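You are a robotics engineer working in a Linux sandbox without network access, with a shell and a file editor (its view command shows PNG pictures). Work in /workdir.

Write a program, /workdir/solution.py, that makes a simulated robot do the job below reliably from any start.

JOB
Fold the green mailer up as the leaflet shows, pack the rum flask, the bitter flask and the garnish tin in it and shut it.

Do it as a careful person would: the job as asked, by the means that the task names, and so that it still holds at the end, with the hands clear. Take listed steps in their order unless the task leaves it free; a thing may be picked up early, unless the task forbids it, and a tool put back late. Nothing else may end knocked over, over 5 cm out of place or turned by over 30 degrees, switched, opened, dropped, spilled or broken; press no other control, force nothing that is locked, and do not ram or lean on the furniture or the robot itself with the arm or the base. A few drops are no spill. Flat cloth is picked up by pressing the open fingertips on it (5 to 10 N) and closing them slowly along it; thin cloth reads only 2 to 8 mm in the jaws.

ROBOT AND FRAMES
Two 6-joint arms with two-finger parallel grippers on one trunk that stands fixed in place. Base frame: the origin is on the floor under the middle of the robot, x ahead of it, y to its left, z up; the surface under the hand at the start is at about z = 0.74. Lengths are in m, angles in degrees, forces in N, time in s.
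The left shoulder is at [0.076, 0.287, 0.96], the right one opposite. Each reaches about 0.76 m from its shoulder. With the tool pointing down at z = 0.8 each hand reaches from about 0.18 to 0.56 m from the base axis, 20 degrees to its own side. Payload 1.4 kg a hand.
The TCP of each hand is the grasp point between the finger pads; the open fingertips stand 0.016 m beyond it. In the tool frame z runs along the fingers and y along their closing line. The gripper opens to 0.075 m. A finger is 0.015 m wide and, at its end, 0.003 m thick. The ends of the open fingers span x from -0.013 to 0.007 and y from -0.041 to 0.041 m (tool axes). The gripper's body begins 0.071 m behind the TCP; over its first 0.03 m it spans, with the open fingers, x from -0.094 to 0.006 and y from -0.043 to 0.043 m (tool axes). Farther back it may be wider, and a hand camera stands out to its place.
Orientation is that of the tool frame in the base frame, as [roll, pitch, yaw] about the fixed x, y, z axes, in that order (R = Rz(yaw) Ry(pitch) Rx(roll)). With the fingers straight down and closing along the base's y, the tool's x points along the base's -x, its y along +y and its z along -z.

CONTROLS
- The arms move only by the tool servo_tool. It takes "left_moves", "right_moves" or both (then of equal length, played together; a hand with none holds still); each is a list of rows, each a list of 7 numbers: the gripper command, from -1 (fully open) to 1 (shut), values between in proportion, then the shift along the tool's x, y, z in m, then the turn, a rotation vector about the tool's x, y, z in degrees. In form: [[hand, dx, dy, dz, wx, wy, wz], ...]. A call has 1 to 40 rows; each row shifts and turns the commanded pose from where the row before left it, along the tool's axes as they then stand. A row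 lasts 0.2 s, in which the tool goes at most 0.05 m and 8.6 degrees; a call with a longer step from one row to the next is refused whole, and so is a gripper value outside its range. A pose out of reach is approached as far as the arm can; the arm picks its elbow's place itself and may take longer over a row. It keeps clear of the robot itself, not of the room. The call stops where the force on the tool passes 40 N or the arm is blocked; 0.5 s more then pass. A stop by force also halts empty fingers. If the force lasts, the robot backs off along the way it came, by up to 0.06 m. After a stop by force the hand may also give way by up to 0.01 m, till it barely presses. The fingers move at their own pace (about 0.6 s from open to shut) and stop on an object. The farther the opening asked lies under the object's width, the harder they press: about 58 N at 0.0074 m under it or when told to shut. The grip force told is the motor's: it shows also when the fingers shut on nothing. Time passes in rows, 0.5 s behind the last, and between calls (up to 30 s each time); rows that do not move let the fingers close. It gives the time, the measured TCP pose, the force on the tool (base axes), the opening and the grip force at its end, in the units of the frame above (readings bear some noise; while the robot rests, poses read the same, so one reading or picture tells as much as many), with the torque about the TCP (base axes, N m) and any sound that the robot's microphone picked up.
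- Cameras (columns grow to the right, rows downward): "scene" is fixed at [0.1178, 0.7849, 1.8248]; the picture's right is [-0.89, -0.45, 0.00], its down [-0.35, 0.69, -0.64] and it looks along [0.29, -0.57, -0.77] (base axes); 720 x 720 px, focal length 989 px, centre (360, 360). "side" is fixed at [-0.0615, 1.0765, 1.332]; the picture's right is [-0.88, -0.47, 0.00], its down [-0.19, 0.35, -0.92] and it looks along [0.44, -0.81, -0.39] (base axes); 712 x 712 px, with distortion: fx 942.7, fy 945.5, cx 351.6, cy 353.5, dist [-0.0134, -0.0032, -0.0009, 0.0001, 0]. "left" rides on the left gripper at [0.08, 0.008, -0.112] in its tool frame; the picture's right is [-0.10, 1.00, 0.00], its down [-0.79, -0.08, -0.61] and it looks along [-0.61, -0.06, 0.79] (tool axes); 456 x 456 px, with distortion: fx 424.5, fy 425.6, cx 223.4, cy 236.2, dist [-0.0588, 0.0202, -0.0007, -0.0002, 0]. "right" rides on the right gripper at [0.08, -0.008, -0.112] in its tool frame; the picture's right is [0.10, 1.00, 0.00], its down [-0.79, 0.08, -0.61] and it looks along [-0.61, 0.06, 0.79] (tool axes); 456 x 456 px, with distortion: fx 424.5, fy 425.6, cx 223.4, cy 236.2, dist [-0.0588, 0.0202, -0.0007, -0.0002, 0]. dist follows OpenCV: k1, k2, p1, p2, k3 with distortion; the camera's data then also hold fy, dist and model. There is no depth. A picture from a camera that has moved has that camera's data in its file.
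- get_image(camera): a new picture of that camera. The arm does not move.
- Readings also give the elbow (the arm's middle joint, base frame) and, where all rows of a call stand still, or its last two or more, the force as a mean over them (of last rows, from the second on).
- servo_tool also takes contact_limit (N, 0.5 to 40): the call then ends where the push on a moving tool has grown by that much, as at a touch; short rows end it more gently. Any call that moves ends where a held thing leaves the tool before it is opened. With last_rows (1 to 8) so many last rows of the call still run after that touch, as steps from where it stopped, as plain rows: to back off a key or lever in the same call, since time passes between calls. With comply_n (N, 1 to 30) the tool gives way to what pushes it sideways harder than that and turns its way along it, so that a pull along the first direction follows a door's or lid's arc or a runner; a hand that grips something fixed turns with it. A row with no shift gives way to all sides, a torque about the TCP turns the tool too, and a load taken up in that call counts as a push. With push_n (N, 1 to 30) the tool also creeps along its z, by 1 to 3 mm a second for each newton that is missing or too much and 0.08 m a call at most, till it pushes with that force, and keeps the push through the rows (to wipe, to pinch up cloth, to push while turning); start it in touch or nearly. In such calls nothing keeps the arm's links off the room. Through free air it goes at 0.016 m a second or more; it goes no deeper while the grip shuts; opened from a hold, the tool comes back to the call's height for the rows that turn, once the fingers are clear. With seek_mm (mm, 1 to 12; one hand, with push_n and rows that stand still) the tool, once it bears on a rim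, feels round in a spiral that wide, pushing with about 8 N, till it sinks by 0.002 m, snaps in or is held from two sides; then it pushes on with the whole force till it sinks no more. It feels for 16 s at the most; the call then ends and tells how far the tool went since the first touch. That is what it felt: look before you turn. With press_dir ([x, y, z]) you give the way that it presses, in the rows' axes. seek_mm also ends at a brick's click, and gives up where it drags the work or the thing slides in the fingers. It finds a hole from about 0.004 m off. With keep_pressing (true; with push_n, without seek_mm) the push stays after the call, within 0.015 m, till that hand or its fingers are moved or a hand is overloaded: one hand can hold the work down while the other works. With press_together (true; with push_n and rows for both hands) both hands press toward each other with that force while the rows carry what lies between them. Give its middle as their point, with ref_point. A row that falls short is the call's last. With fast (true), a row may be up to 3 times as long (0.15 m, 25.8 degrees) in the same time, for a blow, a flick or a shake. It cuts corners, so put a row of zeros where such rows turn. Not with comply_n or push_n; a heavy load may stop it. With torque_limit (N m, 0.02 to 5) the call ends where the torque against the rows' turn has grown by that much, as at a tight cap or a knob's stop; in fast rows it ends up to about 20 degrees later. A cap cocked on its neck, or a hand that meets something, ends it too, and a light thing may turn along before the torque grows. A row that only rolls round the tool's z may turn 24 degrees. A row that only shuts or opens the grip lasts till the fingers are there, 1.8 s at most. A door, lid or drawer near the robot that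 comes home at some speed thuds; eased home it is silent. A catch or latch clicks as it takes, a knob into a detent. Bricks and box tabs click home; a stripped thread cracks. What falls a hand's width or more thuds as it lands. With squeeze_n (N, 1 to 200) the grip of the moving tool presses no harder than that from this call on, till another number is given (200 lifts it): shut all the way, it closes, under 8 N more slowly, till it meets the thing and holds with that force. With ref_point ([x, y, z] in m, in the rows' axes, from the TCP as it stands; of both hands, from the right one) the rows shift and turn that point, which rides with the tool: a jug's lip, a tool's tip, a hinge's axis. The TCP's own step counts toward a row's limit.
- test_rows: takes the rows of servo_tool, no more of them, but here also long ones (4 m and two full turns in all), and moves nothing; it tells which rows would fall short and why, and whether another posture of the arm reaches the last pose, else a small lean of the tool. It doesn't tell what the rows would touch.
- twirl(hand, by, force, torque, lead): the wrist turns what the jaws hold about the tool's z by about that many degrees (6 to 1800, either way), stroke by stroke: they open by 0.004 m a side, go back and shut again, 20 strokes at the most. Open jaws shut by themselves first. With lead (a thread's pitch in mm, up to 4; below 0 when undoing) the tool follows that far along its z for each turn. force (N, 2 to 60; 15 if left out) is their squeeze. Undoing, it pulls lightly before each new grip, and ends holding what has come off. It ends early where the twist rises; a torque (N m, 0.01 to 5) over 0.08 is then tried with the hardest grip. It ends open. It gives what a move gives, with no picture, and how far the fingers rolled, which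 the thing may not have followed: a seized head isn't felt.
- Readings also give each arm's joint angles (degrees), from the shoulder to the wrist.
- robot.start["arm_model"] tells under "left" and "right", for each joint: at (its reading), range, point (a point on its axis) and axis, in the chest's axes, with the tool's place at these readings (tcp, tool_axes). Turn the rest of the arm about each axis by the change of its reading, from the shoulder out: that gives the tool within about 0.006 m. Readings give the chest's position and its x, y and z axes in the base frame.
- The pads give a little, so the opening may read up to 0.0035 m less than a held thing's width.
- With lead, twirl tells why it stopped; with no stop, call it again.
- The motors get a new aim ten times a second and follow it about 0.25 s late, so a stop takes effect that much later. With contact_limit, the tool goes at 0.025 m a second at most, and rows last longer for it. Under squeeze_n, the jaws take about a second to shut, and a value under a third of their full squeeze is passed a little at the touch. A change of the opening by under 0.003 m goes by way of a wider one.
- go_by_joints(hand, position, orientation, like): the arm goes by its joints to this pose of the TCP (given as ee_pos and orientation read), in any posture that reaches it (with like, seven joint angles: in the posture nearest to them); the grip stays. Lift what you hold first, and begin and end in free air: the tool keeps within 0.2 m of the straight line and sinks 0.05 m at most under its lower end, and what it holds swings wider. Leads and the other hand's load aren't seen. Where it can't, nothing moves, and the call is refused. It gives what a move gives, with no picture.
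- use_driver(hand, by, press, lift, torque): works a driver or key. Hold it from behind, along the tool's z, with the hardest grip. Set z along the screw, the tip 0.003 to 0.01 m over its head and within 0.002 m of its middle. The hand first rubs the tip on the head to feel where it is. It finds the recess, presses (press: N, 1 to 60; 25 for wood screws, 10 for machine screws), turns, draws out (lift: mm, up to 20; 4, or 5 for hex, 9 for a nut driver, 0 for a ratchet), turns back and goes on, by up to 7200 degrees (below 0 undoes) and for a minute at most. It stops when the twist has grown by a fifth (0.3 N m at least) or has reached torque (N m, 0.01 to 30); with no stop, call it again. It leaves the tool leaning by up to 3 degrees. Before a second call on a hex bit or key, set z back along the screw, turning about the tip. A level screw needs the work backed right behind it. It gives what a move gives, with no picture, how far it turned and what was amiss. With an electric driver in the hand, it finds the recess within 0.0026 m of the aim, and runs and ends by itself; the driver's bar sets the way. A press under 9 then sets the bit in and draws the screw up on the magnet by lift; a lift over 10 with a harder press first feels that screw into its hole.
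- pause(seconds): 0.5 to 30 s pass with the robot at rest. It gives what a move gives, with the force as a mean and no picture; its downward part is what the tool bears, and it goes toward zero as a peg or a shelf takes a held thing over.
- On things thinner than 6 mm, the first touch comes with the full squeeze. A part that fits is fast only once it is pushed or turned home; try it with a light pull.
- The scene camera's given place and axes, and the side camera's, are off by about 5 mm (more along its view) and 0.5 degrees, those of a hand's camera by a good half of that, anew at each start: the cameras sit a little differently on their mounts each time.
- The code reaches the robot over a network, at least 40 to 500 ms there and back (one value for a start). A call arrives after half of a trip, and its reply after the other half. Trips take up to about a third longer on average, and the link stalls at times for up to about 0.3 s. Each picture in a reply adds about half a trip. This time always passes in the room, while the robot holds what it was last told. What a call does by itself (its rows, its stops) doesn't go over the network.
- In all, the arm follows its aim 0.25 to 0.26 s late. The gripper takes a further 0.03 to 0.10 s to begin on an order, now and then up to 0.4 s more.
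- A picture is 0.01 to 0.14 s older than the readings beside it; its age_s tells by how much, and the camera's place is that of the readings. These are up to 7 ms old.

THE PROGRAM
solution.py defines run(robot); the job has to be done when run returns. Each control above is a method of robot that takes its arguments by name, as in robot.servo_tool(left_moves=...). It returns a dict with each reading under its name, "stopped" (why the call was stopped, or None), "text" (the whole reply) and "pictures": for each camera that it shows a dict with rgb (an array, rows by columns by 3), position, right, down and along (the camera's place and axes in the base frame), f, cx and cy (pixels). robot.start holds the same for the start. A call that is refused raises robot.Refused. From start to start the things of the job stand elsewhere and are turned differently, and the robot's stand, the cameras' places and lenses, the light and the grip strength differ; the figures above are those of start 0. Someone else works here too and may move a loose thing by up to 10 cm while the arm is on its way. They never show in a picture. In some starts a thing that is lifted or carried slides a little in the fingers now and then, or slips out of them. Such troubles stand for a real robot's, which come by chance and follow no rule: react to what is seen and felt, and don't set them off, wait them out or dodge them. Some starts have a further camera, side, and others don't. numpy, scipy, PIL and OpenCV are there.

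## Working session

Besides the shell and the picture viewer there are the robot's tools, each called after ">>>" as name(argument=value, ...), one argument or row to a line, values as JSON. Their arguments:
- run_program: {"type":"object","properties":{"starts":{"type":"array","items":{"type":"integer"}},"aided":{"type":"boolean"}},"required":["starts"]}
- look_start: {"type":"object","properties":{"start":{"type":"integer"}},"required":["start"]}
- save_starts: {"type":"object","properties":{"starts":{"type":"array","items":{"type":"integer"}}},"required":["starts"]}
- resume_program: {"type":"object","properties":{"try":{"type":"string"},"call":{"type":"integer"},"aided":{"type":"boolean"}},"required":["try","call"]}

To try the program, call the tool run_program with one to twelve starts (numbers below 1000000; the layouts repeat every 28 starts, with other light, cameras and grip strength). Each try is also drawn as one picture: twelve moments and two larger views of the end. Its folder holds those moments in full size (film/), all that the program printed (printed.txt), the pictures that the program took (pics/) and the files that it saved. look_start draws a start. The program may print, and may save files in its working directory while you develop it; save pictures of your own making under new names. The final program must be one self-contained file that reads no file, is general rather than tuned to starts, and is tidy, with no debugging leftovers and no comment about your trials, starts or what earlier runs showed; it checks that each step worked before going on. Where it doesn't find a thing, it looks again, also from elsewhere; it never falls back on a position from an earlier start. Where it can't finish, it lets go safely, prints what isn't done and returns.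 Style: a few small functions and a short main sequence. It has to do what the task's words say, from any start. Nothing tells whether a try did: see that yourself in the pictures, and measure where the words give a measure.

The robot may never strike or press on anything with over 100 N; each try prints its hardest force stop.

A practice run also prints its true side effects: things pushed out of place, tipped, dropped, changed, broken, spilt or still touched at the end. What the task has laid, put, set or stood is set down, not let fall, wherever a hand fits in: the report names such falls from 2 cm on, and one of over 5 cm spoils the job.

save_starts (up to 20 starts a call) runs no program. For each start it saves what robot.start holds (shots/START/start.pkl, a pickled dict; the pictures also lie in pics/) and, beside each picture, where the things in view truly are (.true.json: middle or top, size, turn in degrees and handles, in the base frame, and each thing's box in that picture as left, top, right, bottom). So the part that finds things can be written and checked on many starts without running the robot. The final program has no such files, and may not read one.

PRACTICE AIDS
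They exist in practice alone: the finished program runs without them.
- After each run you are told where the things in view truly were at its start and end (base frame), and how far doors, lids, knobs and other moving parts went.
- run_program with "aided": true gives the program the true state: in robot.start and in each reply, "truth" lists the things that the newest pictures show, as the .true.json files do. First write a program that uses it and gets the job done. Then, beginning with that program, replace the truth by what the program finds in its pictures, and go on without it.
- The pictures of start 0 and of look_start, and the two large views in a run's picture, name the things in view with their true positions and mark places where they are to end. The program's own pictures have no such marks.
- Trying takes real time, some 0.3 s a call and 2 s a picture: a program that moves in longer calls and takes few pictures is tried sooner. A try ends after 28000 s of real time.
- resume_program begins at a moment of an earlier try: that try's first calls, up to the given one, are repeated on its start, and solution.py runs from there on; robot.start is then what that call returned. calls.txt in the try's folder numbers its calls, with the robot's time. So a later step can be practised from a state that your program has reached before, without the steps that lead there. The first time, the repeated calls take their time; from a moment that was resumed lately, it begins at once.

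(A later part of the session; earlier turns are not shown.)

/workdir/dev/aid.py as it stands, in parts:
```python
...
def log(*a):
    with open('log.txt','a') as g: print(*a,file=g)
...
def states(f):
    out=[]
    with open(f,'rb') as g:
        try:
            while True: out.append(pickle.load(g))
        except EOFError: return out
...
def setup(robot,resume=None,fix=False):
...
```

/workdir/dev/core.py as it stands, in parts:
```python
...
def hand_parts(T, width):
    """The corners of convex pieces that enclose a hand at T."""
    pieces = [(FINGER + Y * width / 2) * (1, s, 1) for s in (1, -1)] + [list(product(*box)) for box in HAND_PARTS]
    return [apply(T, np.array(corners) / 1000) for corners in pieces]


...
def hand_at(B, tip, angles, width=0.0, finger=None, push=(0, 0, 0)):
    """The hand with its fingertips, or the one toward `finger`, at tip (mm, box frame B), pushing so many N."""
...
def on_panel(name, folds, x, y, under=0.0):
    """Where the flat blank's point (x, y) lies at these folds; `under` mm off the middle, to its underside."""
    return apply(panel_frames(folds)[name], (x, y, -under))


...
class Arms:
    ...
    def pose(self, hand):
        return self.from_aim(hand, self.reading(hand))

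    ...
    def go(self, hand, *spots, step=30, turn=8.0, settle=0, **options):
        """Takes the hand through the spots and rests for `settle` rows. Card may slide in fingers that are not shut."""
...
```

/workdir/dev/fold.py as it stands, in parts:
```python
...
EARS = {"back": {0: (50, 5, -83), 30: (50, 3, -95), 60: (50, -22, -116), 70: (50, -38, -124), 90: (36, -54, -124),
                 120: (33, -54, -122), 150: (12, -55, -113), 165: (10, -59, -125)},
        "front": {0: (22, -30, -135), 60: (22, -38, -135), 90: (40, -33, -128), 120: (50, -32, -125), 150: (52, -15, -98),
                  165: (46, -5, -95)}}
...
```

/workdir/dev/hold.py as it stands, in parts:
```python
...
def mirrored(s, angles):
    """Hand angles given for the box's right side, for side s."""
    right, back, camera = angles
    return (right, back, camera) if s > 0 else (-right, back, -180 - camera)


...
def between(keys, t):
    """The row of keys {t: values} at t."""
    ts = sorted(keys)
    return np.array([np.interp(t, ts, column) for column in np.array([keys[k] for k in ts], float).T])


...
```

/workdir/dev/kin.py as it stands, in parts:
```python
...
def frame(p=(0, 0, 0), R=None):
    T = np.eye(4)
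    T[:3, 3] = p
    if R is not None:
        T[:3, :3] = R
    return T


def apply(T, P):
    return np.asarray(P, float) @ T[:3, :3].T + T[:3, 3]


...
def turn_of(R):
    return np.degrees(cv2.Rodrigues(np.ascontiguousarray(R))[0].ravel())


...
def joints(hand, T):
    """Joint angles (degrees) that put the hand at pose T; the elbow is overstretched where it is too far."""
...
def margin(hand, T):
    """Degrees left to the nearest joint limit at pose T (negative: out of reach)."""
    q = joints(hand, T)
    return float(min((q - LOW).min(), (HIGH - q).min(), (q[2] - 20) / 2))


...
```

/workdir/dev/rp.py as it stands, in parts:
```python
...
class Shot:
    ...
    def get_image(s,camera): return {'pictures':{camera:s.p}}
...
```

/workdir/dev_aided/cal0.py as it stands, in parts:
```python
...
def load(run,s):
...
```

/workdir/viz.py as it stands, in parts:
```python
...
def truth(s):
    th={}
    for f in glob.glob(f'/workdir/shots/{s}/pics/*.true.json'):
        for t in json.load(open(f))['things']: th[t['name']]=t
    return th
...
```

```bash
cd /workdir; grep -h -i -E "stopped|left the tool|SHORT BY|While trying" runs/064_start*/log.txt | cut -c1-330 | head -50
```

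```text
#79 ratchet:39 l[37 -83 26]e[2 -7 2]F[0 -5 1]w50.6 fr=16 stopped in row 8 (left hand): the held thing left the tool; the commanded pose is now the measured one
#88 ratchet:36 l[35 -83 5]e[0 4 5]F[3 0 21]w74.3 stopped in row 3 (left hand): the force on the tool passed its limit at 44 N (the readings are from after the stop); the commanded pose is now the measured one
While trying to crease the front wall: stopped in row 3 (left hand): the force on the tool passed its limit at 44 N (the readings are from after the stop); the commanded pose is now the measured one.
#104 ratchet:36 l[35 -93 4]e[0 -5 4]F[4 0 22]w74.7 stopped in row 3 (left hand): the force on the tool passed its limit at 44 N (the readings are from after the stop); the commanded pose is now the measured one
While trying to crease the front wall: stopped in row 3 (left hand): the force on the tool passed its limit at 44 N (the readings are from after the stop); the commanded pose is now the measured one.
#120 ratchet:36 l[35 -94 4]e[0 -6 4]F[4 -1 23]w74.5 stopped in row 3 (left hand): the force on the tool passed its limit at 47 N (the readings are from after the stop); the commanded pose is now the measured one
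While trying to crease the front wall: stopped in row 3 (left hand): the force on the tool passed its limit at 47 N (the readings are from after the stop); the commanded pose is now the measured one.
#135 ratchet:35 l[-33 -94 5]e[2 -6 6]F[3 0 10]w75.0 stopped in row 4 (left hand): the force on the tool passed its limit at 40 N (the readings are from after the stop); the commanded pose is now the measured one
While trying to crease the front wall: stopped in row 4 (left hand): the force on the tool passed its limit at 40 N (the readings are from after the stop); the commanded pose is now the measured one.
#153 ratchet:39 l[-38 -100 7]e[-3 -27 -14]F[2 1 9]w67.8 fr=12 box[-7 -7 0|0 0 1] stopped in row 2 (left hand): the force on the tool passed its limit at 40 N (the readings are from after the stop); the commanded pose is now the measured one
While trying to crease the front wall: stopped in row 2 (left hand): the force on the tool passed its limit at 40 N (the readings are from after the stop); the commanded pose is now the measured one.
#116 pinch:100 l[-34 -77 22]e[1 5 -5]F[-6 3 2]w19.6 fr=64 box[-2 -3 0|0 0 0] stopped in row 9 (left hand): the held thing left the tool; the commanded pose is now the measured one
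#117 pinch:100 l[-33 -74 24]e[2 8 -4]F[-3 1 0]w19.9 fr=60 box[-2 3 0|0 0 0] stopped in row 1 (left hand): the held thing left the tool; the commanded pose is now the measured one
#119 pinch:101 l[-35 -56 34]e[0 3 -4]F[-1 -1 0]w3.4 fr=82 bk=3 box[-4 3 5|-4 0 0] stopped in row 9 (left hand): the held thing left the tool; the commanded pose is now the measured one
#194 pinch:100 l[-37 -76 25]e[-2 7 -2]F[2 -1 0]w19.8 fr=61 bk=54 box[-2 -1 2|-2 0 0] stopped in row 7 (left hand): the held thing left the tool; the commanded pose is now the measured one
#196 pinch:101 l[-35 -56 33]e[0 2 -5]F[-2 0 0]w3.7 fr=81 bk=52 box[-1 3 4|-4 0 0] stopped in row 9 (left hand): the held thing left the tool; the commanded pose is now the measured one
#242 pinch:98 l[-45 -82 24]e[0 3 1]F[-1 1 2]w25.9 fr=53 stopped in row 4 (left hand): the held thing left the tool; the commanded pose is now the measured one
#244 pinch:100 l[-46 -78 26]e[-1 4 -1]F[0 0 2]w19.3 fr=63 stopped in row 5 (left hand): the held thing left the tool; the commanded pose is now the measured one
#246 pinch:101 l[-47 -58 34]e[-2 0 -4]F[0 1 0]w3.4 fr=83 bk=87 box[-2 3 3|-3 0 1] stopped in row 9 (left hand): the held thing left the tool; the commanded pose is now the measured one
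#95 pinch:101 l[-35 -56 36]e[0 2 -3]F[-2 -1 0]w3.4 fr=83 bk=3 box[0 2 3|-3 0 0] stopped in row 9 (left hand): the held thing left the tool; the commanded pose is now the measured one
#115 pinch:101 l[-35 -52 30]e[0 6 -8]F[-3 4 0]w3.5 fr=77 bk=5 box[5 -18 10|-8 0 -2] stopped in row 9 (left hand): the held thing left the tool; the commanded pose is now the measured one
#116 pinch:101 l[-35 -52 31]e[0 7 -8]F[-3 3 1]w4.0 box[5 -17 10|-8 0 -2] stopped in row 2 (left hand): the held thing left the tool; the commanded pose is now the measured one
#117 pinch:101 l[-36 -49 31]e[-1 9 -7]F[-3 4 1]w3.4 box[5 -14 10|-8 0 -1] stopped in row 2 (left hand): the held thing left the tool; the commanded pose is now the measured one
#166 pinch:100 l[-34 -76 23]e[1 6 -4]F[4 -3 1]w17.5 fr=66 box[16 -16 0|0 0 -2] stopped in row 8 (left hand): the held thing left the tool; the commanded pose is now the measured one
#168 pinch:101 l[-35 -56 33]e[0 3 -6]F[-2 1 -1]w3.8 fr=82 bk=3 box[15 -10 4|-3 0 -2] stopped in row 9 (left hand): the held thing left the tool; the commanded pose is now the measured one
#169 pinch:101 l[-34 -55 33]e[1 3 -5]F[1 -1 0]w3.6 box[16 -10 4|-4 0 -2] stopped in row 2 (left hand): the held thing left the tool; the commanded pose is now the measured one
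#170 pinch:101 l[-34 -55 33]e[1 4 -5]F[0 1 1]w3.7 box[16 -9 4|-4 0 -2] stopped in row 2 (left hand): the held thing left the tool; the commanded pose is now the measured one
#171 pinch:101 l[-34 -54 33]e[1 4 -5]F[3 -2 1]w3.7 box[16 -8 4|-4 0 -2] stopped in row 2 (left hand): the held thing left the tool; the commanded pose is now the measured one
#172 pinch:101 l[-35 -53 33]e[0 5 -5]F[4 -3 -1]w3.7 box[16 -7 4|-4 0 -2] stopped in row 2 (left hand): the held thing left the tool; the commanded pose is now the measured one
#173 pinch:101 l[-35 -51 33]e[0 7 -5]F[2 -2 0]w3.4 box[16 -4 2|-2 0 -2] stopped in row 2 (left hand): the held thing left the tool; the commanded pose is now the measured one
#221 pinch:100 l[-35 -77 24]e[0 4 -4]F[0 -1 0]w21.6 fr=62 box[17 -15 0|0 0 -2] stopped in row 8 (left hand): the held thing left the tool; the commanded pose is now the measured one
#223 pinch:101 l[-36 -56 34]e[-1 2 -5]F[0 -1 1]w3.4 fr=82 bk=53 box[16 -10 3|-4 0 -2] stopped in row 9 (left hand): the held thing left the tool; the commanded pose is now the measured one
#224 pinch:101 l[-35 -55 34]e[0 3 -4]F[4 -1 0]w3.4 fr=80 bk=51 box[16 -9 5|-5 0 -2] stopped in row 2 (left hand): the held thing left the tool; the commanded pose is now the measured one
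#272 pinch:101 l[-46 -60 33]e[-1 -1 -6]F[-1 0 0]w3.4 fr=83 bk=88 lid=1 box[11 19 4|-4 0 -1] stopped in row 9 (left hand): the held thing left the tool; the commanded pose is now the measured one
#273 pinch:101 l[-46 -59 33]e[-1 -1 -5]F[0 -1 2]w3.9 box[12 19 5|-5 0 -2] stopped in row 2 (left hand): the held thing left the tool; the commanded pose is now the measured one
#274 pinch:101 l[-46 -59 34]e[-1 -1 -4]F[0 1 0]w3.9 fr=81 box[12 20 5|-5 0 -2] stopped in row 2 (left hand): the held thing left the tool; the commanded pose is now the measured one
#355 latch:185 r[89 -4 19]e[-6 3 11]F[-5 2 0]w29.6 rfrE=95 rbkE=95 router=3 rtop=109 rinner=69 box[12 23 0|0 0 -1] RIGHT HAND OUT OF REACH, APPROACHED AS FAR AS THE ARM CAN: ROW 1 (ROW 1: THE ARM IS STRETCHED; SHORT BY 0.0 M AND 4.0 DEGREES) 
While trying to roll the right wall: an arm fell short of its aim.
#372 pinch:100 l[-36 -78 27]e[-1 4 0]F[0 -2 1]w21.9 fr=59 box[11 21 0|0 0 -2] stopped in row 5 (left hand): the held thing left the tool; the commanded pose is now the measured one
#374 pinch:101 l[-32 -62 36]e[3 -4 -2]F[-1 -1 1]w4.3 fr=83 rfrE=84 rinner=60 box[12 18 3|-3 0 -2] stopped in row 9 (left hand): the held thing left the tool; the commanded pose is now the measured one
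#375 pinch:101 l[-33 -61 36]e[2 -3 -2]F[0 0 0]w3.7 box[12 19 3|-3 0 -1] stopped in row 2 (left hand): the held thing left the tool; the commanded pose is now the measured one
#376 pinch:101 l[-32 -59 36]e[3 -1 -2]F[0 -2 1]w3.7 box[13 21 3|-4 0 -2] stopped in row 2 (left hand): the held thing left the tool; the commanded pose is now the measured one
#377 pinch:101 l[-32 -57 37]e[3 2 -1]F[0 -1 1]w3.5 box[12 23 4|-4 0 -2] stopped in row 2 (left hand): the held thing left the tool; the commanded pose is now the measured one
#400 pinch:98 l[-36 -84 24]e[-1 0 0]F[0 1 0]w28.9 box[13 19 0|0 0 -1] stopped in row 4 (left hand): the held thing left the tool; the commanded pose is now the measured one
#402 pinch:100 l[-35 -74 27]e[0 7 0]F[0 2 -1]w18.7 fr=63 box[13 20 1|-1 0 -2] stopped in row 5 (left hand): the held thing left the tool; the commanded pose is now the measured one
#404 pinch:101 l[-33 -65 35]e[2 -7 -3]F[0 1 0]w4.2 fr=82 lbkE=-34 rfrE=84 rbkE=90 rinner=58 box[15 14 3|-4 0 -1] stopped in row 9 (left hand): the held thing left the tool; the commanded pose is now the measured one
#405 pinch:101 l[-32 -63 36]e[3 -5 -2]F[0 2 1]w3.5 box[16 15 4|-4 0 -2] stopped in row 2 (left hand): the held thing left the tool; the commanded pose is now the measured one
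#406 pinch:101 l[-31 -60 35]e[4 -2 -3]F[-1 0 1]w3.5 box[16 18 4|-4 0 -1] stopped in row 2 (left hand): the held thing left the tool; the commanded pose is now the measured one
#407 pinch:101 l[-32 -59 36]e[3 0 -2]F[0 -1 0]w3.7 box[16 19 4|-5 0 -2] stopped in row 2 (left hand): the held thing left the tool; the commanded pose is now the measured one
#408 pinch:101 l[-32 -57 36]e[3 1 -2]F[-1 1 1]w3.2 box[16 22 5|-5 0 -2] stopped in row 2 (left hand): the held thing left the tool; the commanded pose is now the measured one
```

```bash
cd /workdir; cat dev/places.py; cat dev/lk.py; cat viz.py | head -40; python3 - <<'E'
import sys;sys.path[:0]=['/workdir/dev','/workdir']
import viz,numpy as np
for s in range(28):
    t=viz.truth(s)
    print(s,*['%s(%.2f %.2f %.0f)'%(n[:3],*t[n]['centre'][:2],t[n]['yaw']) for n in('green mailer','rum flask','bitter flask','garnish tin') if n in t],[ (n,np.round(v['centre'],2).tolist(),v.get('size')) for n,v in t.items() if 'mailer' not in n and 'flask' not in n and 'tin' not in n] if s in(1,13,15,18) else '')
E
```

```text
import sys;sys.path[:0]=['/workdir/dev','/workdir']
from dry import *
import pickle
def record():
    rec=[];go=Arms.go
    def go2(A,hand,*spots,**k):
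        f=sys._getframe(1);n=f.f_code.co_name;fs=[]
        while f: fs.append(f.f_code.co_name);f=f.f_back
        if 'park' not in fs and 'bring' not in fs:
            for s in (spots[-1:] if n=='travel' else spots): rec.append((job[0],aid.where(),hand,inv(A.B)@s.pose,s.width))
        go(A,hand,*spots,**k)
    Arms.go=go2
    R=Dry(26,False);R.ease=0;A=R.A=Bench(R);A.B=BACK_PLACE;A.look=lambda *a:None;A.folds.update(front=50,back=55);park(A,*SIDE)
    for job in JOBS[5:14]: job[1](A,*job[2:])
    Arms.go=go
    return rec
if __name__=='__main__':
    rec=record();pickle.dump(rec,open('/tmp/rec.pkl','wb'));print(len(rec))
"""Overlay of logged looks: lk.py run start call..."""
from rp import *
from vt import show,sheet
def looks(run,start):
    S,sh=shots(run,start);out=[]
    for st,f,tr in sh:
        if f.endswith('scene.png'): out.append([])
        if out: out[-1].append((st,f,tr))
    return S,out
def outline(v,B,folds,col=(0,255,255),size=400,crop=True):
    im=v.rgb[...,::-1].copy();im[v.clear==0]=im[v.clear==0]*.7+(40,0,40);u=project(v.K,v.pose,rims(B,folds)[0]);k=2;im=cv2.resize(im,None,fx=k,fy=k)
    for p in u[::2]: cv2.circle(im,tuple(np.round(p*k+.5).astype(int)),1,col,-1)
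    if im.shape[0]>1000 and crop:
        c=np.clip(((u.min(0)+u.max(0))/2*k).astype(int),380,1440-380);im=im[c[1]-380:c[1]+380,c[0]-380:c[0]+380]
    return cv2.resize(im,(size,size),interpolation=cv2.INTER_AREA)
if __name__=='__main__':
    S,L=looks(int(sys.argv[1]),int(sys.argv[2]));ims=[]
    for c in map(int,sys.argv[3:]):
        l=min(L,key=lambda l:abs(l[0][0]['calls']+1-c));after=next(s for s in S if s['calls']>l[-1][0]['calls'])
        row=[outline(view(st,f),after['B'],after['folds'],size=480) for st,f,_ in l];ims+=row+[row[0]*0]*(3-len(row))
    sheet(ims,3)
import numpy as np,cv2,json,pickle,glob
def project(cam,P):
    P=np.asarray(P,float); d=P-np.asarray(cam['position'])
    x=d@np.asarray(cam['right']);y=d@np.asarray(cam['down']);z=d@np.asarray(cam['along'])
    x=x/z;y=y/z
    if cam.get('dist') is not None:
        k1,k2,p1,p2,k3=cam['dist'];r2=x*x+y*y;g=1+k1*r2+k2*r2*r2+k3*r2**3
        x,y=x*g+2*p1*x*y+p2*(r2+2*x*x),y*g+p1*(r2+2*y*y)+2*p2*x*y
    return np.stack([cam['f']*x+cam['cx'],cam.get('fy',cam['f'])*y+cam['cy']],-1)
def rectify(cam,c,yaw,z,xr,yr,res):
    a=np.radians(yaw);X,Y=np.meshgrid(np.arange(xr[0],xr[1],res),np.arange(yr[1],yr[0],-res))
    P=np.stack([c[0]+X*np.cos(a)-Y*np.sin(a),c[1]+X*np.sin(a)+Y*np.cos(a),X*0+z],-1)
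    uv=project(cam,P).astype(np.float32)
    return cv2.remap(cam['rgb'],uv[...,0]-.5,uv[...,1]-.5,cv2.INTER_CUBIC)
def truth(s):
    th={}
    for f in glob.glob(f'/workdir/shots/{s}/pics/*.true.json'):
        for t in json.load(open(f))['things']: th[t['name']]=t
    return th
def start(s): return pickle.load(open(f'/workdir/shots/{s}/start.pkl','rb'))
0 gre(0.44 0.19 -125) rum(0.50 -0.17 4) bit(0.59 -0.17 0) gar(0.68 -0.16 7) 
1 gre(0.44 0.29 -46) rum(0.41 -0.09 -15) bit(0.49 -0.12 -19) gar(0.58 -0.14 -12) []
2 gre(0.46 -0.02 -11) rum(0.38 -0.22 -26) bit(0.47 -0.26 -30) gar(0.55 -0.30 -23) 
3 gre(0.35 0.12 -96) rum(0.45 -0.36 114) bit(0.41 -0.28 110) gar(0.37 -0.19 117) 
4 gre(0.48 0.12 -76) rum(0.52 -0.40 73) bit(0.54 -0.32 69) gar(0.57 -0.23 76) 
5 gre(0.35 0.17 -86) rum(0.52 -0.37 149) bit(0.44 -0.32 145) gar(0.36 -0.27 152) 
6 gre(0.40 -0.02 -69) rum(0.34 -0.35 -26) bit(0.42 -0.39 -30) gar(0.51 -0.43 -23) 
7 gre(0.34 0.25 -80) rum(0.51 -0.30 100) bit(0.50 -0.21 96) gar(0.48 -0.12 103) 
8 gre(0.47 0.05 117) rum(0.66 -0.30 165) bit(0.57 -0.27 161) gar(0.48 -0.25 168) 
9 gre(0.44 0.15 -111) rum(0.47 -0.21 28) bit(0.55 -0.16 24) gar(0.63 -0.12 31) 
10 gre(0.38 0.12 -52) rum(0.67 -0.28 -171) bit(0.58 -0.29 -175) gar(0.48 -0.30 -168) 
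11 gre(0.46 0.04 -74) rum(0.53 -0.25 -66) bit(0.56 -0.34 -70) gar(0.60 -0.42 -63) 
12 gre(0.47 0.17 -60) rum(0.46 -0.30 105) bit(0.44 -0.21 101) gar(0.41 -0.12 108) 
13 gre(0.53 0.27 45) rum(0.52 -0.19 81) bit(0.53 -0.10 77) gar(0.54 -0.01 84) []
14 gre(0.47 0.19 -130) rum(0.39 -0.24 8) bit(0.48 -0.23 4) gar(0.57 -0.21 11) 
15 gre(0.46 0.29 -4) rum(0.57 -0.02 -128) bit(0.51 -0.09 -132) gar(0.46 -0.16 -125) []
16 gre(0.40 0.13 -111) rum(0.44 -0.24 -28) bit(0.52 -0.28 -32) gar(0.60 -0.32 -25) 
17 gre(0.39 0.06 -110) rum(0.63 -0.25 165) bit(0.54 -0.23 161) gar(0.45 -0.20 168) 
18 gre(0.51 0.28 147) rum(0.48 -0.06 -79) bit(0.50 -0.15 -83) gar(0.52 -0.24 -76) [('goods board', [0.5, -0.15, 0.74], [0.12, 0.29, 0.01])]
19 gre(0.48 0.24 -112) rum(0.75 -0.11 179) bit(0.66 -0.11 175) gar(0.57 -0.11 -178) 
20 gre(0.46 0.16 -22) rum(0.48 -0.38 123) bit(0.43 -0.30 119) gar(0.38 -0.22 126) 
21 gre(0.47 0.10 -113) rum(0.67 -0.26 176) bit(0.58 -0.25 172) gar(0.49 -0.24 179) 
22 gre(0.42 0.21 -105) rum(0.67 -0.19 180) bit(0.57 -0.19 176) gar(0.48 -0.19 -177) 
23 gre(0.43 0.26 -86) rum(0.40 -0.16 20) bit(0.48 -0.13 16) gar(0.57 -0.10 23) 
24 gre(0.45 0.12 -84) rum(0.37 -0.41 82) bit(0.38 -0.32 78) gar(0.40 -0.23 85) 
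25 gre(0.51 0.13 20) rum(0.55 -0.32 60) bit(0.60 -0.24 56) gar(0.64 -0.16 63) 
26 gre(0.43 0.07 -97) rum(0.60 -0.36 101) bit(0.58 -0.27 97) gar(0.57 -0.18 104) 
27 gre(0.56 0.23 140) rum(0.69 -0.12 -145) bit(0.62 -0.17 -149) gar(0.54 -0.23 -142) 
```

```bash
cd /workdir; cat > /tmp/a.py <<'E'
import sys;sys.path[:0]=['/workdir/dev','/workdir']
from aid import *
from main import *
import viz,glob,pickle
for f in sorted(glob.glob('runs/064_start*/state.pkl')):
    S=states(f);o=[]
    for st in (5,7,9,11,13):
        v=[s for s in S if s.get('stage')==st]
        if v: B=v[-1]['B'];o.append('%d:(%.3f %.3f %.0f)'%(st,B[0,3],B[1,3],turn_of(B[:3,:3])[2]))
    print(f[5:16],*o)
rec=pickle.load(open('/tmp/rec.pkl','rb'))
R=[r for r in rec if 'left' not in r[0] ][:];print(len(R),{r[0] for r in rec})
k=next(i for i,r in enumerate(rec) if 'left' in r[0]);R=rec[:k]
for x in(.38,.39,.40,.41):
  for y in (.2,.22,.24,.26,.28):
    B=frame((x,y,.74),rot(Z,-90));m=[(margin(h,B@T),w) for j,w,h,T,_ in R];from collections import Counter
    print(x,y,'trunk %.0f'%min(1000*np.maximum(b[:,0]-.16,b[:,2]-.853).min() for b in(np.vstack(hand_parts(B@T,0)[2:]) for j,w,h,T,_ in R)),dict(Counter(w for a,w in m if a<2)),'%.0f'%min(m)[0])
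for s in range(28):
    t=viz.truth(s);P=[]
    for n in GOODS:
        if n in t: P.append(apply(frame(t[n]['centre'],rot(Z,t[n]['yaw'])),np.array(list(product(np.linspace(-57,57,9),np.linspace(-63,63,9),(0,))))/1000))
    P=np.vstack(P);print(s,[round(max([0]+list(P[abs(P[:,0]-x)<.065,1]+.245)),3) for x in(.39,.40,.41)],end='; ')
E
python3 /tmp/a.py
```

```text
064_start0/
064_start1/ 5:(0.419 0.300 -90)
064_start10
064_start13 5:(0.416 0.305 -90) 7:(0.412 0.307 -90) 9:(0.423 0.298 -91)
064_start17
064_start19 5:(0.412 0.261 -91)
064_start21
064_start22
064_start23
064_start5/ 5:(0.419 0.240 -90) 7:(0.419 0.240 -90) 9:(0.419 0.241 -90) 11:(0.405 0.159 -91) 13:(0.406 0.159 -91)
064_start6/ 5:(0.415 0.241 -89) 7:(0.414 0.245 -88) 9:(0.414 0.245 -88) 11:(0.410 0.158 -90) 13:(0.411 0.160 -90)
064_start8/ 5:(0.420 0.240 -89) 7:(0.417 0.240 -89) 9:(0.417 0.240 -90) 11:(0.410 0.160 -90) 13:(0.410 0.161 -90)
158 {'stand the back wall up', 'straighten the back wall', 'roll the right wall', 'fold the right front ear in', 'fold the right back ear in', 'fold the left back ear in', 'roll the left wall', 'fold the left front ear in'}
0.38 0.2 trunk 6 {} 15
0.38 0.22 trunk 6 {} 11
0.38 0.24 trunk 6 {} 4
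0.38 0.26 trunk 6 {'overbend_back:102': 1, 'overbend_back:106': 1} -5
0.38 0.28 trunk 6 {'overbend_back:102': 2, 'overbend_back:106': 3} -9
0.39 0.2 trunk 12 {} 11
0.39 0.22 trunk 12 {} 6
0.39 0.24 trunk 12 {'overbend_back:102': 1, 'overbend_back:106': 1} -4
0.39 0.26 trunk 12 {'overbend_back:102': 2, 'overbend_back:106': 2} -7
0.39 0.28 trunk 12 {'overbend_back:102': 4, 'overbend_back:103': 1, 'overbend_back:106': 4, 'fold_ear:126': 1, 'fold_ear:127': 2, 'latch:181': 2, 'latch:182': 2, 'latch:183': 2, 'latch:185': 2} -11
0.4 0.2 trunk 12 {} 7
0.4 0.22 trunk 12 {'overbend_back:106': 1} -4
0.4 0.24 trunk 12 {'overbend_back:102': 2, 'overbend_back:106': 1, 'fold_ear:126': 1} -7
0.4 0.26 trunk 12 {'overbend_back:102': 4, 'overbend_back:106': 3, 'fold_ear:126': 1, 'fold_ear:127': 2} -10
0.4 0.28 trunk 12 {'reach_behind_lid:87<overbend_back:100': 1, 'overbend_back:101': 7, 'overbend_back:102': 5, 'overbend_back:103': 3, 'overbend_back:106': 7, 'fold_ear:126': 1, 'fold_ear:127': 2, 'reach_behind_lid:87<stand_back:141': 1, 'stand_back:142': 1, 'stand_back:144': 1, 'latch:181': 2, 'latch:182': 2, 'latch:183': 2, 'latch:185': 2, 'latch:187': 1} -13
0.41 0.2 trunk 20 {'overbend_back:106': 1} -3
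0.41 0.22 trunk 20 {'overbend_back:102': 2, 'overbend_back:106': 1, 'fold_ear:126': 1, 'fold_ear:127': 1} -6
0.41 0.24 trunk 20 {'overbend_back:101': 1, 'overbend_back:102': 3, 'overbend_back:106': 3, 'fold_ear:126': 1, 'fold_ear:127': 2} -9
0.41 0.26 trunk 20 {'reach_behind_lid:87<overbend_back:100': 1, 'overbend_back:101': 7, 'overbend_back:102': 5, 'overbend_back:103': 1, 'overbend_back:106': 6, 'fold_ear:126': 1, 'fold_ear:127': 2, 'reach_behind_lid:87<stand_back:141': 1, 'stand_back:142': 1, 'stand_back:144': 1} -12
0.41 0.28 trunk 20 {'reach_behind_lid:87<overbend_back:100': 1, 'overbend_back:101': 7, 'overbend_back:102': 5, 'overbend_back:103': 3, 'overbend_back:106': 7, 'fold_ear:126': 1, 'fold_ear:127': 2, 'fold_ear:128': 1, 'reach_behind_lid:87<stand_back:141': 1, 'stand_back:142': 1, 'stand_back:144': 1, 'latch:181': 2, 'latch:182': 2, 'latch:183': 2, 'latch:185': 2, 'latch:187': 1} -15
0 [np.float64(0.133), np.float64(0.133), np.float64(0.134)]; 1 [np.float64(0.229), np.float64(0.229), np.float64(0.229)]; 2 [np.float64(0.109), np.float64(0.109), np.float64(0.109)]; 3 [np.float64(0.13), np.float64(0.13), np.float64(0.13)]; 4 [0, 0, 0]; 5 [np.float64(0.053), np.float64(0.053), np.float64(0.047)]; 6 [0, 0, 0]; 7 [np.float64(0.178), np.float64(0.178), np.float64(0.182)]; 8 [np.float64(0.068), np.float64(0.068), np.float64(0.068)]; 9 [np.float64(0.1), np.float64(0.107), np.float64(0.115)]; 10 [0, np.float64(0.001), np.float64(0.004)]; 11 [np.float64(0.021), np.float64(0.028), np.float64(0.028)]; 12 [np.float64(0.19), np.float64(0.195), np.float64(0.195)]; 13 [np.float64(0.106), np.float64(0.147), np.float64(0.189)]; 14 [np.float64(0.081), np.float64(0.082), np.float64(0.082)]; 15 [np.float64(0.178), np.float64(0.189), np.float64(0.21)]; 16 [np.float64(0.088), np.float64(0.088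), np.float64(0.088)]; 17 [np.float64(0.115), np.float64(0.115), np.float64(0.115)]; 18 [np.float64(0.232), np.float64(0.235), np.float64(0.238)]; 19 [0, 0, 0]; 20 [np.float64(0.104), np.float64(0.104), np.float64(0.104)]; 21 [np.float64(0.064), np.float64(0.064), np.float64(0.064)]; 22 [np.float64(0.12), np.float64(0.12), np.float64(0.121)]; 23 [np.float64(0.172), np.float64(0.176), np.float64(0.176)]; 24 [np.float64(0.08), np.float64(0.08), np.float64(0.079)]; 25 [0, 0, 0]; 26 [0, 0, 0]; 27 [0, np.float64(0.032), np.float64(0.04)]; 
```

```bash
cd /workdir; sed -n '/== stage 6/,/#275/p' runs/064_start1/log.txt | cut -c1-250; echo; sed -n '/== stage 6/,/== stage 7/p' runs/064_start8/log.txt | cut -c1-250 | tail -12
```

```text
== stage 6 fold the right back ear in call 235 t 528
#236 pinch:92 l[-46 -86 77]e[-1 -1 -1]F[-2 4 -1]w46.9 
  look pinch:93 v3 n621 sh0.93 err[-1.4 -1.5 0.4] fr:51>51(1)/50 bk:95>95(1)/96 lid:2>2(1)/2
#240 pinch:96 l[-46 -86 53]e[-1 -1 0]F[1 0 1]w46.9 
#241 pinch:97 l[-46 -84 24]e[-1 1 0]F[0 1 1]w46.9 
#242 pinch:98 l[-45 -82 24]e[0 3 1]F[-1 1 2]w25.9 fr=53 stopped in row 4 (left hand): the held thing left the tool; the commanded pose is now the measured one
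#243 pinch:98 l[-45 -82 24]e[0 2 1]F[-1 1 3]w25.9 
#244 pinch:100 l[-46 -78 26]e[-1 4 -1]F[0 0 2]w19.3 fr=63 stopped in row 5 (left hand): the held thing left the tool; the commanded pose is now the measured one
#245 pinch:100 l[-47 -79 25]e[-2 3 -2]F[1 0 3]w19.7 
#246 pinch:101 l[-47 -58 34]e[-2 0 -4]F[0 1 0]w3.4 fr=83 bk=87 box[-2 3 3|-3 0 1] stopped in row 9 (left hand): the held thing left the tool; the commanded pose is now the measured one
#247 pinch:101 l[-49 -58 34]e[-4 0 -4]F[1 2 0]w3.4 box[-2 3 3|-3 0 1] 
#248 pinch:102 l[-49 -58 34]e[-4 0 -4]F[1 2 0]w3.4 box[-2 3 3|-3 0 1] 
#249 pinch:108 l[-50 -60 28]e[-5 -3 -6]F[1 -1 1]w3.6 box[-3 2 0|0 0 1] 
#250 pinch:108 l[-50 -60 25]e[-5 -3 -3]F[-1 1 10]w3.6 fr=86 box[-3 2 0|0 0 1] 
#251 pinch:111 l[-49 -60 26]e[-4 -3 -2]F[0 0 7]w3.6 box[-3 2 0|0 0 1] 
  look pinch:112 v3 n532 sh0.93 err[-1.0 -0.8 0.2] bk:95>88(1)/87 lid:2>-1(1)/0
#255 fold_ear:126 r[142 104 90]e[1 1 3]F[0 0 2]w0.0 
#256 fold_ear:127 r[123 95 28]e[3 2 1]F[2 -3 2]w0.0 rbkE=-31 
#257 fold_ear:128 r[55 42 28]e[0 -1 0]F[4 -1 1]w0.0 bk=90 rbkE=3 
#258 fold_ear:130 r[119 21 32]e[1 -1 2]F[-2 3 -2]w0.0 
#259 fold_ear:131 r[141 22 90]e[-2 0 1]F[-5 5 -3]w0.0 
#260 fold_ear:132 r[564 -132 185]e[-1 2 0]F[2 0 1]w75.0 
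  look fold_ear:133 v3 n514 sh0.97 err[-0.5 0.1 0.2] bk:88>91(1)/90 lid:-1>-1(1)/0 rbkE:90>3(1)/?
#264 fold_ear:126 r[157 85 91]e[1 2 3]F[-4 7 -2]w0.2 
#265 fold_ear:127 r[136 72 29]e[0 -1 1]F[-4 8 -2]w0.2 
#266 fold_ear:128 r[56 42 28]e[1 0 0]F[3 -2 1]w0.2 
#267 fold_ear:130 r[120 22 29]e[2 2 1]F[2 -2 1]w0.2 
#268 fold_ear:131 r[144 23 87]e[1 3 0]F[-3 4 -2]w0.2 
#269 fold_ear:132 r[564 -134 186]e[0 1 0]F[1 1 1]w74.9 
  look fold_ear:133 v3 n508 sh0.97 err[-0.2 0.4 0.2] bk:91>91(1)/90 lid:-1>-1(1)/0 rbkE:90>3(1)/?
#273 fold_ear:126 r[157 85 93]e[2 2 4]F[-2 6 -1]w0.0 
#274 fold_ear:127 r[136 73 30]e[0 0 2]F[1 -1 1]w0.0 
#275 fold_ear:128 r[57 42 28]e[2 0 1]F[2 -1 0]w0.0 

#249 pinch:108 l[-49 -62 28]e[-4 -4 -6]F[-1 2 1]w2.1 fr=88 box[1 -4 0|0 0 0] 
#250 pinch:108 l[-49 -62 27]e[-4 -4 -2]F[1 -2 13]w2.1 box[1 -4 0|0 0 0] 
#251 pinch:111 l[-48 -61 27]e[-3 -4 -1]F[-1 1 9]w2.1 box[1 -4 0|0 0 0] 
  look pinch:112 v3 n455 sh0.96 err[0.8 2.3 -0.3] bk:97>89(1)/88 lid:14>10(1)/11
#255 fold_ear:126 r[144 103 87]e[2 1 -1]F[3 -8 0]w0.1 
#256 fold_ear:127 r[125 95 22]e[3 2 -5]F[-3 7 -2]w0.1 rbkE=-25 rwing=1 
#257 fold_ear:128 r[58 44 27]e[3 1 -1]F[-1 0 1]w0.1 bk=82 lid=8 rbkE=161 
#258 fold_ear:130 r[118 21 30]e[0 0 2]F[0 1 1]w0.1 rbkE=88 
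#259 fold_ear:131 r[144 21 89]e[1 0 0]F[-3 4 -3]w0.1 
#260 fold_ear:132 r[506 -120 185]e[1 0 0]F[-1 -3 -1]w75.0 
  look fold_ear:133 v3 n456 sh0.91 err[1.7 2.5 -0.1] bk:89>83(1)/82 lid:10>7(1)/8 rbkE:90>88(4)/88
== stage 7 fold the right front ear in call 264 t 521
```

```bash
cd /workdir; cat dev/rp.py dev/vt.py | head -50; cat > solution.py <<'E'
import sys; sys.path[:0]=['/workdir/dev','/workdir']
from aid import *
from main import *
def run(robot):
    A=setup(robot,64);hand,s,wall,ear='right',1,'back','right back ear'
    def behind(a, off=0):
        tip = on_panel(ear, {wall: A.folds[wall], ear: a}, s * 137, 83, 4 + off)
        return hand_at(A.B, tip, mirrored(s, between(EARS[wall], a)))
    for a in (0,20,40):
        A.go(hand,behind(a),step=10,settle=2)
        for c in('right','scene'): A.robot.get_image(camera=c)
        log(joints(hand,A.aim[hand]).round(),gap(A.spot[hand].pose,A.pose(hand)).round(1))
    for h in SIDE:
        r=A.robot.go_by_joints(hand=h,position=list(A.aim[h][:3,3]),orientation=list(Rotation.from_matrix(A.aim[h][:3,:3]).as_euler('xyz',degrees=True)),like=A.last[h+'_joint angles']);log(r['text'])
E
```

```text
"""Replay helpers: the views of a logged run."""
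import sys,json,time;sys.path[:0]=['/workdir','/workdir/dev']
from aid import *
from PIL import Image
def pic(f):
    p=json.load(open(f[:-4]+'.json'));p['rgb']=np.array(Image.open(f).convert('RGB'));return p
class Shot:
    def __init__(s,p): s.p=p
    def get_image(s,camera): return {'pictures':{camera:s.p}}
def bench(st,robot=None):
    A=Bench.__new__(Bench);A.__dict__.update(st);A.robot=robot;return A
def shots(run,start):
    d='/workdir/runs/%03d_start%d/'%(run,start);S=states(d+'state.pkl');fs=[f for f in sorted(glob.glob(d+'pics/*.png')) if int(os.path.basename(f).split('_')[0])>0]
    I=[i for i,s in enumerate(S) if s['next']=='get_image'];fs=fs[-len(I):]
    return S,[(S[i],f,S[min(i+1,len(S)-1)].get('truth')) for i,f in zip(I,fs)]
def view(st,f,noise=(.2,1),**over):
    return bench(st|over,Shot(pic(f))).view(f.split('_')[-1][:-4],noise)
import sys,time;sys.path[:0]=['/workdir','/workdir/dev']
import viz,pickle
from vision import *
def reading(st,h): return frame(st[h+'_ee_pos'],Rotation.from_euler('xyz',st[h+'_orientation'],degrees=True).as_matrix())
def show(v,f=None,i=0,size=456):
    im=v.rgb[...,::-1].copy();im[v.clear==0]=im[v.clear==0]*.6+(60,0,60)
    if f is not None:
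        P,F=rims(f.B,f.folds);pose=f.poses[i];u=project(v.K,pose,P+np.sign(((pose[:3,3]-P)*F).sum(1,keepdims=True))*F);used,n,g=edge_gaps(v,u,3)
        for p,e in zip(u[used],g): cv2.circle(im,tuple(np.round(p*8).astype(int)),8,(255,255,0) if abs(e)<1.5 else (0,0,255),-1,cv2.LINE_AA,3)
    return cv2.resize(im,(size,size),interpolation=cv2.INTER_AREA)
def sheet(ims,cols,out='/tmp/m.png'):
    ims=ims+[ims[0]*0]*(-len(ims)%cols);cv2.imwrite(out,np.vstack([np.hstack(ims[i:i+cols]) for i in range(0,len(ims),cols)]))
FLAT=dict.fromkeys(PANELS,0.0)
if __name__=='__main__':
    ims=[]
    for s in range(28):
        d=viz.start(s);m=viz.truth(s)['green mailer'];B=frame([*m['centre'][:2],.74],rot(Z,m['yaw']))
        parts=sum([arm_parts(h,reading(d,h),75) for h in SIDE],[]);o=[s]
        for c,noise in(('scene',(.5,5)),('left',(3,10))):
            t=time.time();p=d['pictures'][c];v=make_view(p,camera_pose(p),parts,noise);C=search(v,frame((.45,.1,.74)),FLAT,180) if c=='scene' else B;f=fit([v],B,FLAT,{'place':.01,'yaw':.01},(40,40,30,20,12,8,5,3,3,3));D=np.linalg.inv(B)@C;o+=[(D[:2,3]*1000).round(),turn_of(D[:3,:3])[2].round()]*(c=='scene')
            e=np.linalg.inv(v.pose)@f.poses[0];o+=[c,f.count,round(f.share,2),turn_of(e[:3,:3]).round(1),(e[:3,3]*1000).round(),'%.2fs'%(time.time()-t)]
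            if s in(0,1,2,4,5,23): ims.append(show(v,f))
        print(*o)
    sheet(ims,4)
```

>>> resume_program(
  try="064_start1",
  call=265,
  aided=true,
)

```text
start 1: the program ran to its end; ended at 625 s after 11 calls; force stops 1, the hardest at 40 N; side effects: gift box front is still touched; picture: runs/066_start1/film.png
truly, at the start (base frame, m): green mailer middle [0.439, 0.292, 0.741], turned -46.0 degrees; rum flask middle [0.405, -0.092, 0.76], turned -15.0 degrees; green mailer inside top [0.442, 0.294, 0.743], turned -46.0 degrees; bitter flask middle [0.494, -0.116, 0.76], turned -19.0 degrees; garnish tin middle [0.583, -0.141, 0.759], turned -12.0 degrees; green mailer front wall middle [0.376, 0.231, 0.741], turned to 0.0 degrees (shut 90.0, open 0.0); green mailer left front ear middle [0.294, 0.318, 0.741], turned to -0.0 degrees (shut 90.0, open 0.0); green mailer right front ear middle [0.46, 0.145, 0.741], turned to -0.0 degrees (shut 90.0, open 0.0); green mailer left outer wall middle [0.349, 0.385, 0.741], turned to -0.0 degrees (shut 90.0, open 0.0); green mailer right outer wall middle [0.529, 0.198, 0.741], turned to -0.0 degrees (shut 90.0, open 0.0); green mailer left wall top middle [0.325, 0.411, 0.741], turned to 0.0 degrees (shut 90.0, open 0.0); green mailer back wall middle [0.503, 0.353, 0.741], turned to -0.0 degrees (shut 90.0, open 0.0); green mailer right wall top middle [0.554, 0.173, 0.741], turned to 0.0 degrees (shut 90.0, open 0.0); green mailer left inner wall middle [0.301, 0.435, 0.741], turned to 0.0 degrees (shut 90.0, open 0.0); green mailer left back ear middle [0.419, 0.438, 0.741], turned to 0.0 degrees (shut 90.0, open 0.0); green mailer right inner wall middle [0.577, 0.148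, 0.741], turned to 0.0 degrees (shut 90.0, open 0.0)
truly, at the end (base frame, m): green mailer middle [0.472, 0.085, 0.767], turned 8.0 degrees; rum flask middle [0.405, -0.092, 0.76], turned -15.0 degrees; green mailer inside top [0.472, 0.09, 0.766], turned 8.0 degrees; bitter flask middle [0.494, -0.116, 0.76], turned -19.0 degrees; garnish tin middle [0.583, -0.141, 0.759], turned -12.0 degrees; green mailer back wall middle [0.461, 0.167, 0.743], turned to 28.1 degrees (shut 90.0, open 0.0); green mailer tuck flap middle [0.44, 0.32, 0.772], turned to 59.0 degrees (shut 90.0, open 0.0); green mailer lid middle [0.449, 0.252, 0.746], turned to -0.3 degrees (shut 90.0, open 0.0); green mailer left lid wing middle [0.34, 0.238, 0.746], turned to -0.0 degrees (shut 90.0, open 0.0); green mailer left back ear middle [0.342, 0.149, 0.743], turned to 0.2 degrees (shut 90.0, open 0.0); green mailer right back ear middle [0.58, 0.182, 0.743], turned to 0.3 degrees (shut 90.0, open 0.0); green mailer front wall middle [0.481, 0.025, 0.821], turned to 45.2 degrees (shut 90.0, open 0.0); green mailer left outer wall middle [0.343, 0.068, 0.767], turned to 0.0 degrees (shut 90.0, open 0.0); green mailer right lid wing middle [0.558, 0.268, 0.746], turned to 0.3 degrees (shut 90.0, open 0.0); green mailer right outer wall middle [0.601, 0.103, 0.767], turned to 0.1 degrees (shut 90.0, open 0.0); green mailer left wall top middle [0.309, 0.063, 0.767], turned to -0.0 degrees (shut 90.0, open 0.0)
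truly, parts that move: green mailer front wall turns from 90 (shut) to 0 (open) degrees: 0 at the start, 0 to 88.4 on the way, 45.2 at the end; green mailer left front ear turns from 90 (shut) to 0 (open) degrees: -0 at the start, -0 to 0.1 on the way, 0 at the end; green mailer right front ear turns from 90 (shut) to 0 (open) degrees: -0 at the start, -0.1 to 0.1 on the way, -0.1 at the end; green mailer left outer wall turns from 90 (shut) to 0 (open) degrees: -0 at the start, -0 to 0.3 on the way, 0 at the end; green mailer right outer wall turns from 90 (shut) to 0 (open) degrees: -0 at the start, -0 to 0.6 on the way, 0.1 at the end; green mailer left wall top turns from 90 (shut) to 0 (open) degrees: 0 at the start, -0.1 to 0 on the way, -0 at the end; green mailer back wall turns from 90 (shut) to 0 (open) degrees: -0 at the start, -0.1 to 82.9 on the way, 28.1 at the end; green mailer right wall top turns from 90 (shut) to 0 (open) degrees: 0 at the start, -0.1 to 0 on the way, -0.1 at the end
```

```bash
cd /workdir; grep -v '^#' runs/064_start1/log.txt | cut -c1-200 | head -40; head -c 1500 runs/064_start1/calls.txt; ls runs/064_start1 runs/066_start1
```

```text
moved [ 0.   0.   0.   0.  -0.2  0. ] 0.99 366 [10, 12]
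adjust [  3.52 -24.21   7.46  -0.03  -0.69  -1.62] [-3.56  0.24  0.41  5.19 -1.21  1.03  0.    0.13  0.1  -0.68 -0.61  0.99] [ 3.11 -0.09 -0.13 -1.98  0.5   2.7   0.29  0.    0.11 -1.97  0.42 -0.55] r
world [ 0.   0.   3.1 -8.1 -4.4  0. ] 153.9
== stage 1 find the goods call 57 t 162
spot -55 0.71 [ 0.4   -0.084  0.75 ] -0.66
spot 55 0.82 [ 0.49  -0.104  0.75 ] -0.83
spot 0 0.86 [ 0.581 -0.115  0.75 ] -0.48
== stage 2 crease the front wall call 60 t 166
  look ratchet:30 v3 n590 sh0.99 err[-0.3 -0.4 0.0] fr:0>0(1)/0
  look ratchet:43 v3 n521 sh0.97 err[-0.1 -1.2 0.0] fr:7>17(1)/17
  look ratchet:43 v3 n594 sh0.91 err[1.5 -1.4 -0.1] fr:24>24(1)/25
== stage 3 crease the tuck flap call 86 t 214
  look pinch:93 v3 n751 sh0.88 err[0.3 -0.9 0.0] fr:24>25(1)/25
  look pinch:112 v3 n565 sh0.97 err[0.3 0.3 0.0]
  look release:125 v3 n558 sh0.94 err[1.5 0.1 0.0] fr:48>43(2)/44
  look pinch:93 v3 n535 sh0.93 err[1.8 1.3 0.1] fr:43>43(2)/44
  look pinch:112 v3 n472 sh0.94 err[2.1 0.1 0.1]
  look release:125 v3 n543 sh0.92 err[1.1 -0.6 0.0] fr:48>50(1)/50
  look ratchet:30 v3 n509 sh0.93 err[1.3 0.9 -0.1] flap:0>1(1)/0
  look ratchet:43 v3 n494 sh0.93 err[0.2 1.4 -0.2] flap:8>17(1)/16
  look ratchet:43 v3 n496 sh0.93 err[0.7 1.5 -0.1] flap:24>26(1)/26
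== stage 4 raise the back wall call 160 t 340
  look raise_back:59 v3 n398 sh0.98 err[-0.8 -1.6 0.2] flap:26>27(1)/26
  look raise_back:70 v3 n259 sh0.90 err[-1.7 -0.1 -0.2] bk:58>56(1)/57 lid:0>2(2)/1 flap:5>-1(1)/-2
  look raise_back:75 v3 n576 sh0.91 err[0.5 0.4 0.2] fr:50>46(2)/47 bk:56>57(1)/57 lid:2>2(1)/1 flap:-1>-1(1)/-2
== stage 5 stand the back wall up call 186 t 403
  look pinch:93 v3 n452 sh0.88 err[0.9 -0.3 0.3] fr:46>46(1)/47 bk:57>57(2)/57 lid:2>1(2)/1
  look pinch:112 v3 n410 sh0.93 err[1.4 -0.5 0.2] bk:57>51(1)/51 lid:1>0(2)/-0
  look release:125 v3 n572 sh0.94 err[0.3 -1.7 0.2] fr:48>51(1)/50 bk:51>50(2)/50 lid:0>-1(2)/-0
  look overbend_back:97 v3 n824 sh0.96 err[-0.6 2.0 -0.1] fr:51>52(1)/50 bk:50>49(1)/? lid:-1>1(2)/? flap:-1>-8(4)/?
  look overbend_back:110 v3 n915 sh0.94 err[-0.8 2.4 0.0] fr:52>51(1)/50 bk:86>95(1)/? lid:1>2(1)/? flap:-8>-1(1)/? lbkE:-30>-34(2)/? rbkE:-30>-32(1)/?
== stage 6 fold the right back ear in call 235 t 528
  look pinch:93 v3 n621 sh0.93 err[-1.4 -1.5 0.4] fr:51>51(1)/50 bk:95>95(1)/96 lid:2>2(1)/2
  look pinch:112 v3 n532 sh0.93 err[-1.0 -0.8 0.2] bk:95>88(1)/87 lid:2>-1(1)/0
  look fold_ear:133 v3 n514 sh0.97 err[-0.5 0.1 0.2] bk:88>91(1)/90 lid:-1>-1(1)/0 rbkE:90>3(1)/?
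  look fold_ear:133 v3 n508 sh0.97 err[-0.2 0.4 0.2] bk:91>91(1)/90 lid:-1>-1(1)/0 rbkE:90>3(1)/?
  look fold_ear:133 v3 n506 sh0.97 err[-1.0 0.0 0.1] bk:91>91(1)/91 lid:-1>-1(1)/0 rbkE:90>3(1)/?
  look fold_ear:133 v3 n515 sh0.97 err[-0.3 0.5 0.2] bk:91>91(1)/91 lid:-1>-1(1)/0 rbkE:90>3(1)/?
  look fold_ear:133 v3 n509 sh0.97 err[-0.3 0.3 0.2] bk:91>92(1)/92 lid:-1>-1(1)/0 rbkE:90>3(1)/?
TROUBLE 6 could not fold the right back ear in
1 1.6 s servo_tool
2 5.4 s servo_tool
3 5.7 s get_image
4 15.8 s servo_tool
5 16.2 s get_image
6 21.9 s servo_tool
7 22.3 s get_image
8 27.7 s servo_tool
9 28.0 s get_image
10 32.1 s servo_tool
11 32.4 s get_image
12 36.9 s servo_tool
13 37.2 s get_image
14 46.1 s servo_tool
15 46.5 s get_image
16 51.7 s servo_tool
17 52.1 s get_image
18 57.3 s servo_tool
19 57.6 s get_image
20 61.7 s servo_tool
21 62.0 s get_image
22 66.0 s servo_tool
23 66.4 s get_image
24 70.8 s servo_tool
25 71.2 s get_image
26 77.6 s servo_tool
27 78.0 s get_image
28 88.2 s servo_tool
29 89.8 s servo_tool
30 95.9 s servo_tool
31 96.3 s get_image
32 99.9 s servo_tool
33 100.2 s get_image
34 104.4 s servo_tool
35 104.8 s get_image
36 109.0 s servo_tool
37 109.4 s get_image
38 113.4 s servo_tool
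39 113.8 s get_image
40 118.3 s servo_tool
41 118.7 s get_image
42 123.9 s servo_tool
43 124.2 s get_image
44 127.2 s servo_tool
45 127.5 s get_image
46 131.0 s servo_tool
47 131.4 s get_image
48 135.1 s servo_tool
49 135.4 s get_image
50 139.6 s servo_tool
51 139.9 s get_image
52 144.0 s servo_tool
53 144.4 s get_image
54 153.9 s servo_tool
55 154.3 s get_image
56 160.3 s servo_tool
57 161.7 s pause
58 162.0 s get_image
59 162.6 s get_image
60 165.5 s pause
61 171.2 s servo_tool
62 171.6 s get_image
63 172.2 s get_image
64 172.8 s get_image
65 175.4 s servo_tool
66 177.1 s servo_tool
67 178.4 s servo_tool
68 181.4 s servo_tool
69 183.9 s servo_tool
70 185.4 s servo_tool
71 187.5 s servo_tool
72 187.9 s get_image
73runs/064_start1:
calls.txt
film
film.png
log.txt
pics
printed.txt
solution.py
state.pkl

runs/066_start1:
calls.txt
film
film.png
log.txt
pics
printed.txt
solution.py
state.pkl
```

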